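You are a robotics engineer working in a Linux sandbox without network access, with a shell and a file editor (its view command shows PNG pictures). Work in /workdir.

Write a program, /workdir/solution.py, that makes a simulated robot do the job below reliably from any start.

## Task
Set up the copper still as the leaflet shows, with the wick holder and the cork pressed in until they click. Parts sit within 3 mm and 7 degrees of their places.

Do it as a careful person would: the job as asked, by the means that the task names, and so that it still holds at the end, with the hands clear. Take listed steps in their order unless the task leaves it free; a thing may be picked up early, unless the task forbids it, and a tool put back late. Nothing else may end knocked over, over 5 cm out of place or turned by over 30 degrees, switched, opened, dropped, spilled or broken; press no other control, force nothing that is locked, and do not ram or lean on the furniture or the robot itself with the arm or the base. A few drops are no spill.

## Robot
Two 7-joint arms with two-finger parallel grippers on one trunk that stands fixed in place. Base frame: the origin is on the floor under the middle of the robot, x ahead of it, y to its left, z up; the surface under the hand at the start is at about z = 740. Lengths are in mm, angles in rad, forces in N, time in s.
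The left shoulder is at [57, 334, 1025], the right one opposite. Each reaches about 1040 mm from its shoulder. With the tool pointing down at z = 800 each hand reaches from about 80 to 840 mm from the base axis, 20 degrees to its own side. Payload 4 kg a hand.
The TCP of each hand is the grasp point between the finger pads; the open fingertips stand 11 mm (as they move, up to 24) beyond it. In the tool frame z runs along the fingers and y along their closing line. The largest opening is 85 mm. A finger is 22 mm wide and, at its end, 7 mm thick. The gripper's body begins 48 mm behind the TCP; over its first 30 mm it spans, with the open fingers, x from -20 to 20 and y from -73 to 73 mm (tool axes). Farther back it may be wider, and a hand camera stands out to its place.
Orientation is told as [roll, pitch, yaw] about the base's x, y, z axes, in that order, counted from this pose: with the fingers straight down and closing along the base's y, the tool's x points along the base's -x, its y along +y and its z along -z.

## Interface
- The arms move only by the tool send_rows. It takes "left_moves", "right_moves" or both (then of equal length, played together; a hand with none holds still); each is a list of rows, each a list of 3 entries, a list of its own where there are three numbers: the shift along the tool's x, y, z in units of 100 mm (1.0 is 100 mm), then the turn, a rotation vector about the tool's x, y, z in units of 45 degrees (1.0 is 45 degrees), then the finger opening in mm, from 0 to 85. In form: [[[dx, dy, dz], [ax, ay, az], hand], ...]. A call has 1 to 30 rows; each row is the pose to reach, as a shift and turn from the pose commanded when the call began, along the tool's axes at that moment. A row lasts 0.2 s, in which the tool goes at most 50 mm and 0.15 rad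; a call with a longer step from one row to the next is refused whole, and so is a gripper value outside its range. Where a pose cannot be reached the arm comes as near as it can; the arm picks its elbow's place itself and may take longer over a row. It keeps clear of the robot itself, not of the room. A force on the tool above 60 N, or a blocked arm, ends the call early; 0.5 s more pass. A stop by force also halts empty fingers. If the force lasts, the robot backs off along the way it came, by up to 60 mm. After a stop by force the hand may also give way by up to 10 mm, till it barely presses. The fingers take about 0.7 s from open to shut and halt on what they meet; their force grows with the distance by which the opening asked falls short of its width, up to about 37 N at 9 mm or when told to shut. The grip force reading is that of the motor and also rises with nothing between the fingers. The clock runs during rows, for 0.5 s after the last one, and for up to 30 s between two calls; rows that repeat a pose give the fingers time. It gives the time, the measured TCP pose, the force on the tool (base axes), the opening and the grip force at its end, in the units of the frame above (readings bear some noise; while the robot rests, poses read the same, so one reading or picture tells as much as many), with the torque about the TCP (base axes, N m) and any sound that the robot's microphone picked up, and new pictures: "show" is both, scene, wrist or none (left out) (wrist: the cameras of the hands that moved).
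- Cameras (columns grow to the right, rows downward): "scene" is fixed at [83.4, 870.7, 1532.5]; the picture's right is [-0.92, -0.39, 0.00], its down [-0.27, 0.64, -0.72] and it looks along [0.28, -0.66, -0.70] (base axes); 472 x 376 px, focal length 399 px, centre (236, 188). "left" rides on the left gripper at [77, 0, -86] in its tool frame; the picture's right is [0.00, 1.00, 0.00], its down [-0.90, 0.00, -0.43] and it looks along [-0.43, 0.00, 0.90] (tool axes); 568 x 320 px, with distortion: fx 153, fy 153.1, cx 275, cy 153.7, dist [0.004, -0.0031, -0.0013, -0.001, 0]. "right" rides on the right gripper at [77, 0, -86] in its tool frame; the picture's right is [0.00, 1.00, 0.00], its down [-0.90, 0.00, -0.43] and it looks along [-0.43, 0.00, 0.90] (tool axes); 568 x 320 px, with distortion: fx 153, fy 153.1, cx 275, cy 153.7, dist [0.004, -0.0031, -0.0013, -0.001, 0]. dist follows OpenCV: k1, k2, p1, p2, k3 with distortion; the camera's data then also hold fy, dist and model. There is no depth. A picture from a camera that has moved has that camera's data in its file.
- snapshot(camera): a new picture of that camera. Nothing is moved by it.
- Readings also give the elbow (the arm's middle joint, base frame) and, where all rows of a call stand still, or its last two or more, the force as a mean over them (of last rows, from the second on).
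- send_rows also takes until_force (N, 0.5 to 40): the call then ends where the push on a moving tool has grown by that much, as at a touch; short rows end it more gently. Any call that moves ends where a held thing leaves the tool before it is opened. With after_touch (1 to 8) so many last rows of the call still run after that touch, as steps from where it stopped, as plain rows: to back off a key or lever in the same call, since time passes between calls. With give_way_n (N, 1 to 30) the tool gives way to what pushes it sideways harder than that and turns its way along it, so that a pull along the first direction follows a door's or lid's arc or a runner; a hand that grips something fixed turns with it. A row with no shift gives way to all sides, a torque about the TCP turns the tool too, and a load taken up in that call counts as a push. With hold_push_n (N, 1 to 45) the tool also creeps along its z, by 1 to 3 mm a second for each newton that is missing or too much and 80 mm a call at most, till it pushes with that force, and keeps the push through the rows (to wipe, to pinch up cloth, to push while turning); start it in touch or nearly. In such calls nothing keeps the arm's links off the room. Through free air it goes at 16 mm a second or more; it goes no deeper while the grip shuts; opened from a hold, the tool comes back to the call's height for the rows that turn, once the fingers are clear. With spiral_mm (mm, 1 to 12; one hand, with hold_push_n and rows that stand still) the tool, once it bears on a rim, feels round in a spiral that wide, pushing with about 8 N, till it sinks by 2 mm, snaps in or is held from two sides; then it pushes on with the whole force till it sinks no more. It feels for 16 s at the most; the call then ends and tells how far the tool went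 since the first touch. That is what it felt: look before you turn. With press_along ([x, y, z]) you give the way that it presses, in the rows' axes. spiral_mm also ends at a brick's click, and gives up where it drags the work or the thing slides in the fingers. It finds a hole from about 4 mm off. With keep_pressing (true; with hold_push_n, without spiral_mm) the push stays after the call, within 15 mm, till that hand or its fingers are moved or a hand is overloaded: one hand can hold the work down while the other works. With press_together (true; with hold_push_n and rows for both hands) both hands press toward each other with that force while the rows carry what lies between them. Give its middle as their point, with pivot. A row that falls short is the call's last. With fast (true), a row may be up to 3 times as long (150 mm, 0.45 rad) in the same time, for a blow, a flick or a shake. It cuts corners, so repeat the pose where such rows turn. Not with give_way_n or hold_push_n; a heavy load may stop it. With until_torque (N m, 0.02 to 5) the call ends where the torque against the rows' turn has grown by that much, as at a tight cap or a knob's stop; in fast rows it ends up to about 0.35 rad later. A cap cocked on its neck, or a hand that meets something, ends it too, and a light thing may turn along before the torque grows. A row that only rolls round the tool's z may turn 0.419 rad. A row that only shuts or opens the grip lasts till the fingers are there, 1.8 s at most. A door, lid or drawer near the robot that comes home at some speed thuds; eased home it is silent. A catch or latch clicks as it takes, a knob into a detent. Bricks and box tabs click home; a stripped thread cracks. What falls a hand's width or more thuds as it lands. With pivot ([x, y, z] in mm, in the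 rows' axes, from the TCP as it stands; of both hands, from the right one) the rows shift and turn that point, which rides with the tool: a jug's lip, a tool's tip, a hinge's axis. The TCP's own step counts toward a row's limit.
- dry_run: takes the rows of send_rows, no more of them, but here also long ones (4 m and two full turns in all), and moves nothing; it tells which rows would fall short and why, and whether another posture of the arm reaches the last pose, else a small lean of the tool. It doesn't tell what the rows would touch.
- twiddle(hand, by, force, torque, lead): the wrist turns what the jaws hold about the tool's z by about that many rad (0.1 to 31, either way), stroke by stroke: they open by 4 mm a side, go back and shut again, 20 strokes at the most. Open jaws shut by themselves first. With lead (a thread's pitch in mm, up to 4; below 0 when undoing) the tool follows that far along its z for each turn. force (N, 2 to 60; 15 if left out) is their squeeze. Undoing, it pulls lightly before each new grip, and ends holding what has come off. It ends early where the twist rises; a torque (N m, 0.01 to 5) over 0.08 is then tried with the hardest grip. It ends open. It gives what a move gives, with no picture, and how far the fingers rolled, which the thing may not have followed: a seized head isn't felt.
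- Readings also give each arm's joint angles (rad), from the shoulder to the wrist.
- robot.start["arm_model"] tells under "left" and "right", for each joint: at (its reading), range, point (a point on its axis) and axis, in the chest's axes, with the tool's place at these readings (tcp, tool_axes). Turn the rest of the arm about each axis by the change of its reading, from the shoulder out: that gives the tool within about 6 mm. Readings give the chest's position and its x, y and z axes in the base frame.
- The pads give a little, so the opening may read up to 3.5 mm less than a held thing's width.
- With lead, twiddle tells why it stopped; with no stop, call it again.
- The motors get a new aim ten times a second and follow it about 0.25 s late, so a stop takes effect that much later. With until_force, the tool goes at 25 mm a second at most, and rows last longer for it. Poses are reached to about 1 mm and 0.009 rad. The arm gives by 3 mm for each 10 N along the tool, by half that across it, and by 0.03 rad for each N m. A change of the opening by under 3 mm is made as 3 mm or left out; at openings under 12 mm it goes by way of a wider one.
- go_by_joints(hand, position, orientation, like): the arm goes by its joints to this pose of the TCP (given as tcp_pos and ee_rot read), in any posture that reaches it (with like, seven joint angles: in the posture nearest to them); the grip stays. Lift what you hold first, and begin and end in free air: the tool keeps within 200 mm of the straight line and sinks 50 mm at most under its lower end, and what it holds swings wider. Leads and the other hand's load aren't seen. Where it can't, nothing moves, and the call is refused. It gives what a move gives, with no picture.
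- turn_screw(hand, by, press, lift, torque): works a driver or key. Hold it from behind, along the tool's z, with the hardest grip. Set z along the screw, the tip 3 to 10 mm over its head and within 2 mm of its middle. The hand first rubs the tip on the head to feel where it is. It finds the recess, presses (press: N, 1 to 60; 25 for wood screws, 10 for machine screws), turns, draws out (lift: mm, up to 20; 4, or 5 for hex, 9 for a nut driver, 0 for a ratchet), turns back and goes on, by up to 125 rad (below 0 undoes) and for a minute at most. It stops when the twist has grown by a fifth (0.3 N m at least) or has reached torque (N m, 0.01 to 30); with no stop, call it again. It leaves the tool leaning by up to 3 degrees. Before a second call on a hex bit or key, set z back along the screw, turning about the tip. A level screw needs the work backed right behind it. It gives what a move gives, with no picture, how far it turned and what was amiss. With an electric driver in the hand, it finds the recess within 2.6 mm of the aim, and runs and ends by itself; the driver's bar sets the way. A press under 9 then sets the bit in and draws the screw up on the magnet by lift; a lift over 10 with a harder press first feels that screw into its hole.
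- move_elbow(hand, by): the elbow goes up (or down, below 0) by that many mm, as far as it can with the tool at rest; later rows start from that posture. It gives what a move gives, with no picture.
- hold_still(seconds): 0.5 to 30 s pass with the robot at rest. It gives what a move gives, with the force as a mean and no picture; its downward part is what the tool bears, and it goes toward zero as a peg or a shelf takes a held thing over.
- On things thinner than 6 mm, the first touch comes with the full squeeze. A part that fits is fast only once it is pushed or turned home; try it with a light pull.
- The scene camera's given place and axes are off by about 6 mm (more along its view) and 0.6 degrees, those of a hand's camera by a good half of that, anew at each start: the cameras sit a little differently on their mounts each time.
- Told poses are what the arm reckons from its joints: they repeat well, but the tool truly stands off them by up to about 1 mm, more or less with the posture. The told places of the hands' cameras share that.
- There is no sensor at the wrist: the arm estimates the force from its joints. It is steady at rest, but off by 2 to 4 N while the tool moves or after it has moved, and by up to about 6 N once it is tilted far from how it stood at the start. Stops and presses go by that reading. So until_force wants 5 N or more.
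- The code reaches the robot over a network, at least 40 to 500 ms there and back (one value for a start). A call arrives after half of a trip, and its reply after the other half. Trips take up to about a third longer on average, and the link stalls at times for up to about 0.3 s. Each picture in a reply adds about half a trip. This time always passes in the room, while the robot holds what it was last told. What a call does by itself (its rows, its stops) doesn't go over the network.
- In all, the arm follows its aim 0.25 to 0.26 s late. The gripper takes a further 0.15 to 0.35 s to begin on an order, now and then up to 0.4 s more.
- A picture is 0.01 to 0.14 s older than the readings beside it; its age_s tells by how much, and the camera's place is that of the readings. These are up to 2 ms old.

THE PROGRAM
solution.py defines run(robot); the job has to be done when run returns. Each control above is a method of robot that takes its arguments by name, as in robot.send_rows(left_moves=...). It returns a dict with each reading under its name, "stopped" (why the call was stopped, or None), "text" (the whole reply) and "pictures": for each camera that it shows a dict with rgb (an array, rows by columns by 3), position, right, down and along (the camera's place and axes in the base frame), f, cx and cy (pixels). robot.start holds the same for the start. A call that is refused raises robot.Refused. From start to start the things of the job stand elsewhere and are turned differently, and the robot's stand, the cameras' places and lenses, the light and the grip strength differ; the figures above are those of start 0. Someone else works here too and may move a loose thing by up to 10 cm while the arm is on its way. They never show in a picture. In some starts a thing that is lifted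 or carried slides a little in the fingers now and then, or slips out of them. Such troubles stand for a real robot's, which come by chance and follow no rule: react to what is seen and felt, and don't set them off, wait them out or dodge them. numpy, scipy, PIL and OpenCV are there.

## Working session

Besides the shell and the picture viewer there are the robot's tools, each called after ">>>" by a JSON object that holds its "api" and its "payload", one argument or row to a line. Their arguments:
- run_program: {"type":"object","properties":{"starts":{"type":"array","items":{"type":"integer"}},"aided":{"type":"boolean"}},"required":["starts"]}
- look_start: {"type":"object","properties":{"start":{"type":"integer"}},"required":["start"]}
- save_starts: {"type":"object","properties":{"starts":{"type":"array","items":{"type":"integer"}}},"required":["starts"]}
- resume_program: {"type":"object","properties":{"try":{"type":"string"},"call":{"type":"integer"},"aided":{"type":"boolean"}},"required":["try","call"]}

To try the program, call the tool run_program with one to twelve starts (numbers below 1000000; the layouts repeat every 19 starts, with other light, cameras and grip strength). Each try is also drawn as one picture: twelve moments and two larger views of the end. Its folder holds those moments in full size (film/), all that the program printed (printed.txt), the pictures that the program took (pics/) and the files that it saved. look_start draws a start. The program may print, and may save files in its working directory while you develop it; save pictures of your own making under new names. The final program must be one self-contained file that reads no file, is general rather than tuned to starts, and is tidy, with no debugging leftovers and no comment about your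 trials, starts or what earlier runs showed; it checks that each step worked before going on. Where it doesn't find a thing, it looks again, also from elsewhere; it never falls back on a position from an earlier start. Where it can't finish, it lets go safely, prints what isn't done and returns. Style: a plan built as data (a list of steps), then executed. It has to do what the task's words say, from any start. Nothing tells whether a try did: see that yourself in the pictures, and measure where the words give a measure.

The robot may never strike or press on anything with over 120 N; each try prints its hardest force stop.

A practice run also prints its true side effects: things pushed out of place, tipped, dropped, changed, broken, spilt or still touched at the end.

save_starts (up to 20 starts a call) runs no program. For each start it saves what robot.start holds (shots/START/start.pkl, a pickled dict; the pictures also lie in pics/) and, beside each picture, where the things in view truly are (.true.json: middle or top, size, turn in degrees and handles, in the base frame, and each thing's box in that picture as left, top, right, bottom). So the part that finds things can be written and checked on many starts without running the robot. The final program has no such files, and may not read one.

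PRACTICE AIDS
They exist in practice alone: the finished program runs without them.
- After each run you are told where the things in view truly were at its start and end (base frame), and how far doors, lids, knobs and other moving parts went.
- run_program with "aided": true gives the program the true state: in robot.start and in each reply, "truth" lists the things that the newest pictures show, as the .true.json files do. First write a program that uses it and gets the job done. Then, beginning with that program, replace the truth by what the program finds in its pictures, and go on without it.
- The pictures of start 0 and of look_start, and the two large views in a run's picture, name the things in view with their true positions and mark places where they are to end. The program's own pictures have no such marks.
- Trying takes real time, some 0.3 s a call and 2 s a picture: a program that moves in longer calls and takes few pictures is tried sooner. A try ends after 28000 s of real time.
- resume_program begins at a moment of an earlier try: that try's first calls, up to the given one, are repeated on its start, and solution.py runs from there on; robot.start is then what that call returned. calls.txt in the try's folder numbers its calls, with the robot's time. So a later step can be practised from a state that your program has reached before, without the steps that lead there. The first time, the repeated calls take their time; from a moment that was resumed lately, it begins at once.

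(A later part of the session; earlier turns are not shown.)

```bash
cd /workdir && ls && wc -l src/*.py && ls runs | tail -25
```

```text
L394.pkl
__pycache__
all10.sh
all20.sh
all24.sh
cands.pkl
cases.pkl
cl.py
dev
e.py
ed.py
ed1.py
ed10.py
ed11.py
ed12.py
ed2.py
ed3.py
ed4.py
ed5.py
ed6.py
ed7.py
ed8.py
ed9.py
fake.py
fixL0.pkl
fixR0.pkl
gfit.py
good_014.py
h.py
hd.py
held.pkl
holds.pkl
ik.pkl
kin.py
lay.py
leaf.py
metro.pkl
mk.sh
mon.sh
mon.txt
mt.py
ns.py
nv.py
o1.txt
o1_old.txt
o2.txt
o2_old.txt
o3.txt
o4.txt
old
pics
push.pkl
runs
shots
solution.py
src
src_014
src_015
src_016
src_016b
src_017
src_018
src_019
src_020
src_021
src_hooked
src_pre12
st.py
start0
sv.py
t1.py
t10.py
t100.py
t101.py
t102.py
t103.py
t104.py
t105.py
t106.py
t107.py
t108.py
t109.py
t11.py
t110.py
t111.py
t112.py
t12.py
t13.py
t14.py
t15.py
t16.py
t2.py
t20.py
t21.py
t22.py
t23.py
t24.py
t25.py
t26.py
t27.py
t28.py
t3.py
t30.py
t31.py
t32.py
t33.py
t34.py
t35.py
t36.py
t37.py
t38.py
t39.py
t4.py
t40.py
t41.py
t42.py
t43.py
t5.py
t50.py
t51.py
t52.py
t53.py
t54.py
t55.py
t56.py
t57.py
t58.py
t59.py
t6.py
t60.py
t61.py
t62.py
t63.py
t64.py
t65.py
t66.py
t7.py
t70.py
t71.py
t72.py
t73.py
t74.py
t75.py
t76.py
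t77.py
t78.py
t79.py
t8.py
t80.py
t81.py
t82.py
t83.py
t84.py
t85.py
t86.py
t87.py
t88.py
t89.py
t9.py
t90.py
t91.py
t92.py
t93.py
t94.py
t95.py
t96.py
t97.py
t98.py
t99.py
tr.py
tri.py
v
vol.pkl
vt.py
    87 src/00_head.py
   156 src/10_shape.py
    87 src/20_models.py
    34 src/25_gripper.py
   186 src/30_camera.py
   333 src/40_find.py
   106 src/45_kit.py
   100 src/50_room.py
   430 src/60_hand.py
   195 src/65_search.py
   215 src/70_survey.py
   253 src/75_grasp.py
    37 src/80_plan.py
   398 src/85_build.py
  2617 total
019_start311
019_start312
019_start313
019_start314
019_start315
020_start380
020_start381
020_start382
020_start383
020_start384
020_start385
020_start386
020_start387
020_start388
020_start398
021_start389
021_start390
021_start391
021_start392
021_start393
021_start394
021_start395
021_start396
021_start397
021_start403
```

```bash
cd /workdir && cat src/00_head.py src/10_shape.py src/30_camera.py
```

```text
"""Sets up the copper still as its leaflet shows.

Lengths are in mm and angles in rad.  A pose is a 4 x 4 matrix.  The file goes
from shapes, over seeing and moving, to the plan (PLAN) and its execution (run).
"""
import contextlib
import itertools
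from dataclasses import dataclass, field, replace
from functools import cached_property, lru_cache, partial
from operator import itemgetter

import cv2
import numpy as np
from scipy.spatial import cKDTree
from scipy.spatial.transform import Rotation

TABLE = 740.0
UP = np.array([0.0, 0.0, 1.0])
first = itemgetter(0)


# ---------------------------------------------------------------- poses

def unit(v):
    v = np.asarray(v, float)
    return v / np.maximum(np.linalg.norm(v, axis=-1, keepdims=True), 1e-12)


def wrap(angle, period=2 * np.pi):
    return (angle + period / 2) % period - period / 2


def turn(vector):
    return cv2.Rodrigues(np.asarray(vector, float))[0]


def turn_vector(rotation):
    return Rotation.from_matrix(rotation).as_rotvec()


def angle_about(axis, start, goal):
    """The turn about an axis that brings a vector square to it nearest to a goal."""
    return np.arctan2(np.cross(start, goal) @ axis, start @ goal)


def pose(position=(0, 0, 0), rotation=None, yaw=0.0):
    result = np.eye(4)
    result[:3, :3] = turn(UP * yaw) if rotation is None else rotation
    result[:3, 3] = position
    return result


def inverse(p):
    return pose(-p[:3, :3].T @ p[:3, 3], p[:3, :3].T)


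def carry(p, points):
    return np.asarray(points, float) @ p[:3, :3].T + p[:3, 3]


def shifted(p, by):
    return pose(p[:3, 3] + by, p[:3, :3])


def yaw_of(p):
    return np.arctan2(p[1, 0], p[0, 0])


def heading_of(tool):
    """The yaw of a tool, as tool_axes takes it."""
    return np.arctan2(-tool[0, 1], tool[1, 1])


def tilt_of(p):
    return np.arccos(np.clip(p[2, 2], -1, 1))


def across(axis):
    """Two unit vectors at right angles to the axis and to each other."""
    one = unit(np.cross([0, 1, 0] if abs(axis[1]) < 0.9 else [1, 0, 0], axis))
    return one, np.cross(axis, one)


def tool_axes(yaw, lean=0.0):
    """The tool's axes; with a lean above 0 the fingers point along the yaw."""
    return turn(UP * yaw) @ turn([0, -lean, 0]) @ np.diag([-1.0, 1.0, -1.0])


# ---------------------------------------------------------------- shapes

GREEN, WOOD, COPPER, BRASS, IRON, STEEL, WHITE, BLUE, PURPLE, HOLE = range(10)
SHINY = (COPPER, BRASS, STEEL)


def mirrors_table(rays, normals, up):
    """Where a shiny face with these normals shows the table rather than its own colour."""
    return (rays - 2 * (rays * normals).sum(-1, keepdims=True) * normals) @ up < -0.05


@dataclass
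class Lathe:
    """A turned surface: rows (radius, height, material of the face that follows),
    outward along the underside, up the outside and inward over the top."""
    rows: list
    origin: tuple = (0, 0, 0)
    axis: tuple = (0, 0, 1)
    exact: bool = True      # False: only a stand-in for the true surface, with no edges to fit


@dataclass
class Block:
    low: tuple
    high: tuple
    material: int


def rod(start, end, radius, material):
    along = np.subtract(end, start)
    length = np.linalg.norm(along)
    return Lathe([(radius, 0, material), (radius, length, material)], np.array(start, float), along / length)


def skin(low, high, step):
    """Points on the faces of a box, a step apart at most."""
    ticks = [np.linspace(a, b, int((b - a) / step) + 2) for a, b in zip(low, high)]
    grid = np.stack(np.meshgrid(*ticks), -1).reshape(-1, 3)
    return grid[((grid == low) | (grid == high)).any(1)]


class Shape:
    """Turned surfaces and blocks in a frame of their own."""

    def __init__(self, *pieces):
        self.lathes = [p for p in pieces if isinstance(p, Lathe)]
        self.blocks = [p for p in pieces if isinstance(p, Block)]
        self.wooden = any(block.material == WOOD for block in self.blocks)
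        faces = []
        for lathe in self.lathes:
            axis = unit(lathe.axis)
            for (r0, z0, material), (r1, z1, _) in zip(lathe.rows, lathe.rows[1:]):
                faces.append([*(lathe.origin + axis * z0), *axis, r0, r1 - r0, (z1 - z0) or 2e-3, material])
        faces = np.array(faces).reshape(-1, 10)
        self.base, self.axis = faces[:, :3], faces[:, 3:6]
        self.radius, self.widening, self.rise = faces[:, 6:9].T
        self.materials = np.r_[faces[:, 9], [b.material for b in self.blocks], -1].astype(int)
        self.points = self._surface(3.0)
        self.middle = (self.points.min(0) + self.points.max(0)) / 2
        self.centre = self.points.mean(0)      # of its mass, nearly
        self.reach = np.linalg.norm(self.points - self.middle, axis=1).max()

    def _surface(self, step):
        clouds = []
        for base, axis, r, dr, dz in zip(self.base, self.axis, self.radius, self.widening, self.rise):
            e1, e2 = across(axis)
            for s in np.linspace(0, 1, int(np.hypot(dr, dz) / step) + 2):
                a = np.linspace(0, 2 * np.pi, int(6.3 * (r + s * dr) / step) + 1, endpoint=False)[:, None]
                clouds.append(base + axis * s * dz + (r + s * dr) * (np.cos(a) * e1 + np.sin(a) * e2))
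        for block in self.blocks:
            clouds.append(skin(block.low, block.high, max(step, np.linalg.norm(np.subtract(block.high, block.low)) / 55)))
        cloud = np.vstack(clouds)
        return cloud[np.unique(np.round(cloud / (0.7 * step)), axis=0, return_index=True)[1]]

    def cast(self, eye, rays):
        """Distance to and number of the face that each unit ray meets first (inf and -1 for none)."""
        offset = eye - self.base
        oz, dz = (offset * self.axis).sum(1), rays @ self.axis.T
        slope = self.widening / self.rise
        r0 = self.radius + slope * oz
        a = 1 - dz ** 2 * (1 + slope ** 2)
        b = rays @ offset.T - dz * (oz + slope * r0)
        c = (offset ** 2).sum(1) - oz ** 2 - r0 ** 2
        with np.errstate(all="ignore"):
            root = np.sqrt(b * b - a * c)
            hits = np.full(a.shape, np.inf)
            for t in ((-b - root) / a, (-b + root) / a):
                s = (oz + t * dz) / self.rise
                hits = np.where((s >= 0) & (s <= 1) & (t > 0) & (t < hits), t, hits)
            columns = [hits]
            for block in self.blocks:
                t0, t1 = (block.low - eye) / rays, (block.high - eye) / rays
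                enter, leave = np.minimum(t0, t1).max(1), np.maximum(t0, t1).min(1)
                columns.append(np.where((enter <= leave) & (enter > 0), enter, np.inf)[:, None])
        hits = np.hstack(columns)
        distance = hits.min(1)
        return distance, np.where(np.isfinite(distance), hits.argmin(1), -1)

    def normals(self, points, faces):
        """The outward normals at points on turned faces."""
        faces = np.clip(faces, 0, len(self.base) - 1)
        offsets, axes = points - self.base[faces], self.axis[faces]
        outward = unit(offsets - axes * (offsets * axes).sum(1, keepdims=True))
        return unit(outward * self.rise[faces, None] - axes * self.widening[faces, None])

    def outline(self, eye, up, step):
        """Points on the creases and the contour that face the eye, the lines' ways there,
        and how plainly they show (up to 1)."""
        points, ways, plain = [], [], []

        def line(start, end, how_plain=1.0):
            count = max(1, int(np.linalg.norm(end - start) / step))
            points.append(start + np.outer((np.arange(count) + 0.5) / count, end - start))
            ways.append(np.tile(unit(end - start), (count, 1)))
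            plain.append(np.full(count, how_plain))

        for lathe in (lathe for lathe in self.lathes if lathe.exact):
            axis = unit(lathe.axis)
            e1, e2 = across(axis)
            rows = np.array(lathe.rows, float)
            local = np.array([e1, e2, axis]) @ (eye - lathe.origin)
            away, bearing = np.hypot(local[0], local[1]) + 1e-9, np.arctan2(local[1], local[0])
            run = unit(np.diff(rows[:, :2], axis=0))
            limit = run[:, 1] * rows[:-1, 0] + run[:, 0] * (local[2] - rows[:-1, 1])
            for i, (r, z, material) in enumerate(rows):
                if r > 0.5 and 0 < i < len(run):
                    a = np.linspace(0, 2 * np.pi, max(8, int(6.3 * r / step)), endpoint=False)
                    facing = [run[k, 1] * away * np.cos(a - bearing) > limit[k] for k in (i - 1, i)]
                    crease = run[i - 1] @ run[i] < 0.75 or rows[i - 1, 2] != material
                    shows = (facing[0] | facing[1]) if crease else (facing[0] != facing[1])
                    out = np.outer(np.cos(a[shows]), e1) + np.outer(np.sin(a[shows]), e2)
                    points.append(lathe.origin + axis * z + r * out)
                    ways.append(np.outer(np.cos(a[shows]), e2) - np.outer(np.sin(a[shows]), e1))
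                    rays, bright = unit(points[-1] - eye), False
                    for k, seen in zip((i - 1, i), facing):
                        normals = out * run[k, 1] - axis * run[k, 0]
                        dim = mirrors_table(rays, normals, up) if rows[k, 2] in SHINY else normals @ up < 0.2
                        bright = bright | (seen[shows] & ~dim)
                    plain.append(np.where(bright, 1.0, 0.25))
                if i < len(run) and run[i, 1] > 0 and abs(limit[i]) < run[i, 1] * away:
                    for side in (-1, 1):
                        a = bearing + side * np.arccos(limit[i] / (run[i, 1] * away))
                        out = np.cos(a) * e1 + np.sin(a) * e2
                        line(*(lathe.origin + axis * h + out * q for q, h, _ in rows[i:i + 2]),
                             0.6 if material in SHINY else 1.0)
        for block in self.blocks:
            (x0, y0, _), (x1, y1, top) = block.low, block.high
            corners = np.array([[x0, y0, top], [x1, y0, top], [x1, y1, top], [x0, y1, top]], float)
            for i in range(4):
                line(corners[i - 1], corners[i])
        points, ways, plain = np.vstack(points), np.vstack(ways), np.concatenate(plain)
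        distance = np.linalg.norm(points - eye, axis=1)
        shows = self.cast(eye, unit(points - eye))[0] > distance - 1.5
        return points[shows], ways[shows], plain[shows]



# ---------------------------------------------------------------- pictures

GAMMA = 2.2


@dataclass
class Mount:
    """What has to be added to the told place and axes of a hand camera (in its own axes)."""
    fix: np.ndarray = field(default_factory=lambda: np.eye(4))


class Shot:
    """A picture of a hand camera, freed of distortion, with what maps between it and the room."""

    def __init__(self, picture, tool, gap, mount, holding=False):
        self.tool, self.mount = tool, mount
        axes = np.array([picture["right"], picture["down"], picture["along"]], float).T
        self.told = pose(picture["position"], Rotation.from_matrix(axes).as_matrix())
        self.lens = np.array([[picture["f"], 0, picture["cx"] - 0.5],      # whole numbers are the pixels' middles here
                              [0, picture.get("fy", picture["f"]), picture["cy"] - 0.5], [0, 0, 1]], float)
        self.size = picture["rgb"].shape[1::-1]
        maps = cv2.initUndistortRectifyMap(self.lens, np.array(picture.get("dist", np.zeros(5)), float), None,
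                                           self.lens, self.size, cv2.CV_32FC2)[0]
        self.rgb = sample(np.ascontiguousarray(picture["rgb"]), maps, cv2.INTER_CUBIC)
        boxes = np.vstack([finger_boxes(gap), HAND_BOXES[:1]])
        if holding:      # as little as may be is left out next to what is held
            boxes[:5, 0, 1], boxes[5:10, 1, 1] = boxes[:5, 0, 1].clip(gap / 2), boxes[5:10, 1, 1].clip(None, -gap / 2)
            boxes[10, 1, 0] = 24
        self.blind = ((maps < 2) | (maps > np.subtract(self.size, 3))).any(2)
        self.blind |= self.cover(carry(tool, corners(boxes)), 0 if holding else 2)

    @cached_property
    def materials(self):
        return materials_in(self)

    @cached_property
    def light(self):
        """The picture in amounts of light, in which a blurred edge lies where the sharp one does."""
        return cv2.GaussianBlur((self.rgb.astype(np.float32) / 255) ** GAMMA, (0, 0), 0.6)

    @cached_property
    def grain(self):
        """How plain an edge there is at each pixel, as a vector at twice the angle of its normal."""
        gx, gy = [cv2.Sobel(self.light, cv2.CV_32F, *order, scale=1 / 8) for order in ((1, 0), (0, 1))]
        xx, yy, xy = (gx * gx).sum(2), (gy * gy).sum(2), (gx * gy).sum(2)
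        usual = 0.5 * (xx + yy) + 0.7 * cv2.GaussianBlur(xx + yy, (0, 0), 1.5) + faint(self.light) ** 2 / 4
        return np.dstack([xx - yy, 2 * xy]) / usual[..., None] * ~self.blind[..., None]

    @property
    def camera(self):
        return self.told @ self.mount.fix

    @property
    def eye(self):
        return self.camera[:3, 3]

    @property
    def matrix(self):
        return self.lens @ inverse(self.camera)[:3]

    def project(self, points):
        """Pixels of points in the room; points that are not in front land far outside."""
        matrix = self.matrix
        flat = points @ matrix[:, :3].T + matrix[:, 3]
        return flat[..., :2] / np.maximum(flat[..., 2:], 1e-2)

    def rays(self, pixels):
        return unit((pixels @ np.eye(2, 3) + UP) @ (self.camera[:3, :3] @ np.linalg.inv(self.lens)).T)

    def sees(self, pixels):
        u, v = np.moveaxis(np.round(pixels).astype(int), -1, 0)
        inside = (u >= 0) & (u < self.size[0]) & (v >= 0) & (v < self.size[1])
        return inside & ~self.blind[np.where(inside, v, 0), np.where(inside, u, 0)]

    def cover(self, clouds, margin):
        """The pixels that the convex hulls of these clouds of points take up."""
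        mask = np.zeros(self.size[::-1], np.uint8)
        for cloud in clouds:
            cloud = cloud[carry(inverse(self.camera), cloud)[:, 2] > 8]
            if len(cloud):
                cv2.fillConvexPoly(mask, cv2.convexHull(np.round(self.project(cloud)).astype(np.int32)), 1)
        return cv2.dilate(mask, np.ones((2 * margin + 1,) * 2, np.uint8)) > 0


def faint(light):
    """The step in light that makes a faint edge at these colours."""
    grey = np.maximum(light.mean(-1), 0.004)
    return GAMMA * grey * (0.1 + 0.024 * grey ** (-1 / GAMMA))


def disc(radius):
    return cv2.getStructuringElement(cv2.MORPH_ELLIPSE, (2 * int(radius + 0.5) + 1,) * 2)


def sample(image, pixels, how=cv2.INTER_LINEAR):
    return cv2.remap(image, pixels.astype(np.float32), None, how, borderMode=cv2.BORDER_REPLICATE)


# ---------------------------------------------------------------- fitting shapes to edges

NARROW = (3, 2, 1.5, 1, 1)      # how far from the outline edges are sought, round by round (pixels)
WIDE = (7, 5, 4, *NARROW)


def backdrop(eye, rays, things):
    """How far along each ray the first of these things lies, and its material there; else the table's."""
    depths, materials = np.full(len(rays), np.inf), np.full(len(rays), GREEN)
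    for thing in things:
        close = np.flatnonzero(np.linalg.norm(np.cross(rays, thing.middle - eye), axis=1) < thing.shape.reach)
        if len(close):
            met, faces = thing.shape.cast(carry(inverse(thing.pose), eye), rays[close] @ thing.pose[:3, :3])
            nearer = met < depths[close]
            depths[close[nearer]], materials[close[nearer]] = met[nearer], thing.shape.materials[faces[nearer]]
    return depths, materials


def hidden(points, eye, things):
    """Which points lie behind one of these things."""
    return backdrop(eye, unit(points - eye), things)[0] < np.linalg.norm(points - eye, axis=1) - 1.5


def edges_near(shot, shape, place, spread, hiders=()):
    """For the shape's outline in one picture: its points in the room, their normals in the picture,
    how far along these the likeliest edge lies (pixels), how strong it is, and how plain it should be."""
    eye = carry(inverse(place), shot.eye)
    step = 2.0 * np.linalg.norm(eye - shape.middle) / shot.lens[0, 0]
    points, ways, plain = shape.outline(eye, place[2, :3], max(step, shape.reach / 60))
    points, ways = carry(place, points), ways @ place[:3, :3].T
    keep = shot.sees(shot.project(points)) & (points[:, 2] > TABLE + 0.5)
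    keep &= ~hidden(points, shot.eye, hiders)
    points, ways, plain = points[keep], ways[keep], plain[keep]
    pixels = shot.project(points)
    if not len(points):
        return points, pixels, plain, plain, plain
    normals = unit(shot.project(points + 0.1 * ways) - pixels)[:, ::-1] * [1, -1]
    offsets = np.arange(-2.5 * spread - 1, 2.5 * spread + 1.01, 0.25)
    colours = sample(shot.light, pixels[:, None] + offsets[:, None] * normals[:, None], cv2.INTER_CUBIC)
    slope = np.linalg.norm(colours[:, 4:] - colours[:, :-4], axis=2)
    before, here, after = slope[:, :-2], slope[:, 1:-1], slope[:, 2:]
    peak = (here >= before) & (here > after)
    found = offsets[3:-3] + 0.125 * (after - before) / np.maximum(2 * here - before - after, 1e-3)
    strength = here ** 2 / (here ** 2 + faint(colours[:, 3:-3]) ** 2)
    liking = peak * strength * np.exp(-0.5 * (found / spread) ** 2)
    best = np.arange(len(points)), liking.argmax(1)
    return points, normals, np.where(peak[best], found[best], 0), (peak * strength)[best], plain


def moved(place, motion, centre):
    """The pose after a shift motion[:3] and a turn motion[3:] about the centre."""
    rotation = turn(motion[3:])
    return pose(centre + rotation @ (place[:3, 3] - centre) + motion[:3], rotation @ place[:3, :3])


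def pixel_rates(shot, points, normals, centre):
    """How fast each point moves along its normal with the six parts of a motion about the centre."""
    here = shot.project(points)
    rates = np.stack([((shot.project(points + 0.01 * e) - here) * normals).sum(1) * 100 for e in np.eye(3)], 1)
    return np.hstack([rates, np.cross(points - centre, rates)])


def fit(shape, place, shots, slack, hiders=(), spreads=NARROW, frame=None, mount=None):
    """Moves a shape till its outline lies on the pictures' edges; returns its pose and the share of
    the outline that does.  slack: how far it is likely to be off along and about the axes of the frame
    (the room's if left out).  With a mount, the camera's seat on the hand is corrected as well."""
    axes, centre = (np.eye(3), carry(place, shape.middle)) if frame is None else (frame[:3, :3], frame[:3, 3])
    slack = np.r_[slack, [8, 8, 8, 0.01, 0.01, 0.01] if mount else np.zeros(6)]
    to_room = np.kron(np.eye(2), axes)
    state, support = np.zeros(12), 0.0
    for spread in spreads:
        now = moved(place, to_room @ (state * slack)[:6], centre)
        normal, pull, found, count = np.eye(12), -state, 0.0, 1e-9
        for shot in shots:
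            points, normals, misses, trust, plain = edges_near(shot, shape, now, spread, hiders)
            rates = np.hstack([pixel_rates(shot, points, normals, centre) @ to_room,
                               -pixel_rates(shot, points, normals, shot.eye) @ np.kron(np.eye(2), shot.camera[:3, :3])])
            rates *= slack
            weights = (trust * plain) ** 2 / (1 + (misses / (0.7 * spread)) ** 2)
            normal, pull = normal + rates.T @ (rates * weights[:, None]), pull + rates.T @ (weights * misses)
            found, count = found + (trust * np.exp(-0.5 * misses ** 2)) @ plain ** 2, count + plain @ plain
        change = np.linalg.solve(normal, pull)
        state, support = state + change, found / count
        if mount:
            mount.fix = mount.fix @ pose((change * slack)[6:9], turn((change * slack)[9:]))
    return moved(place, to_room @ (state * slack)[:6], centre), support
```

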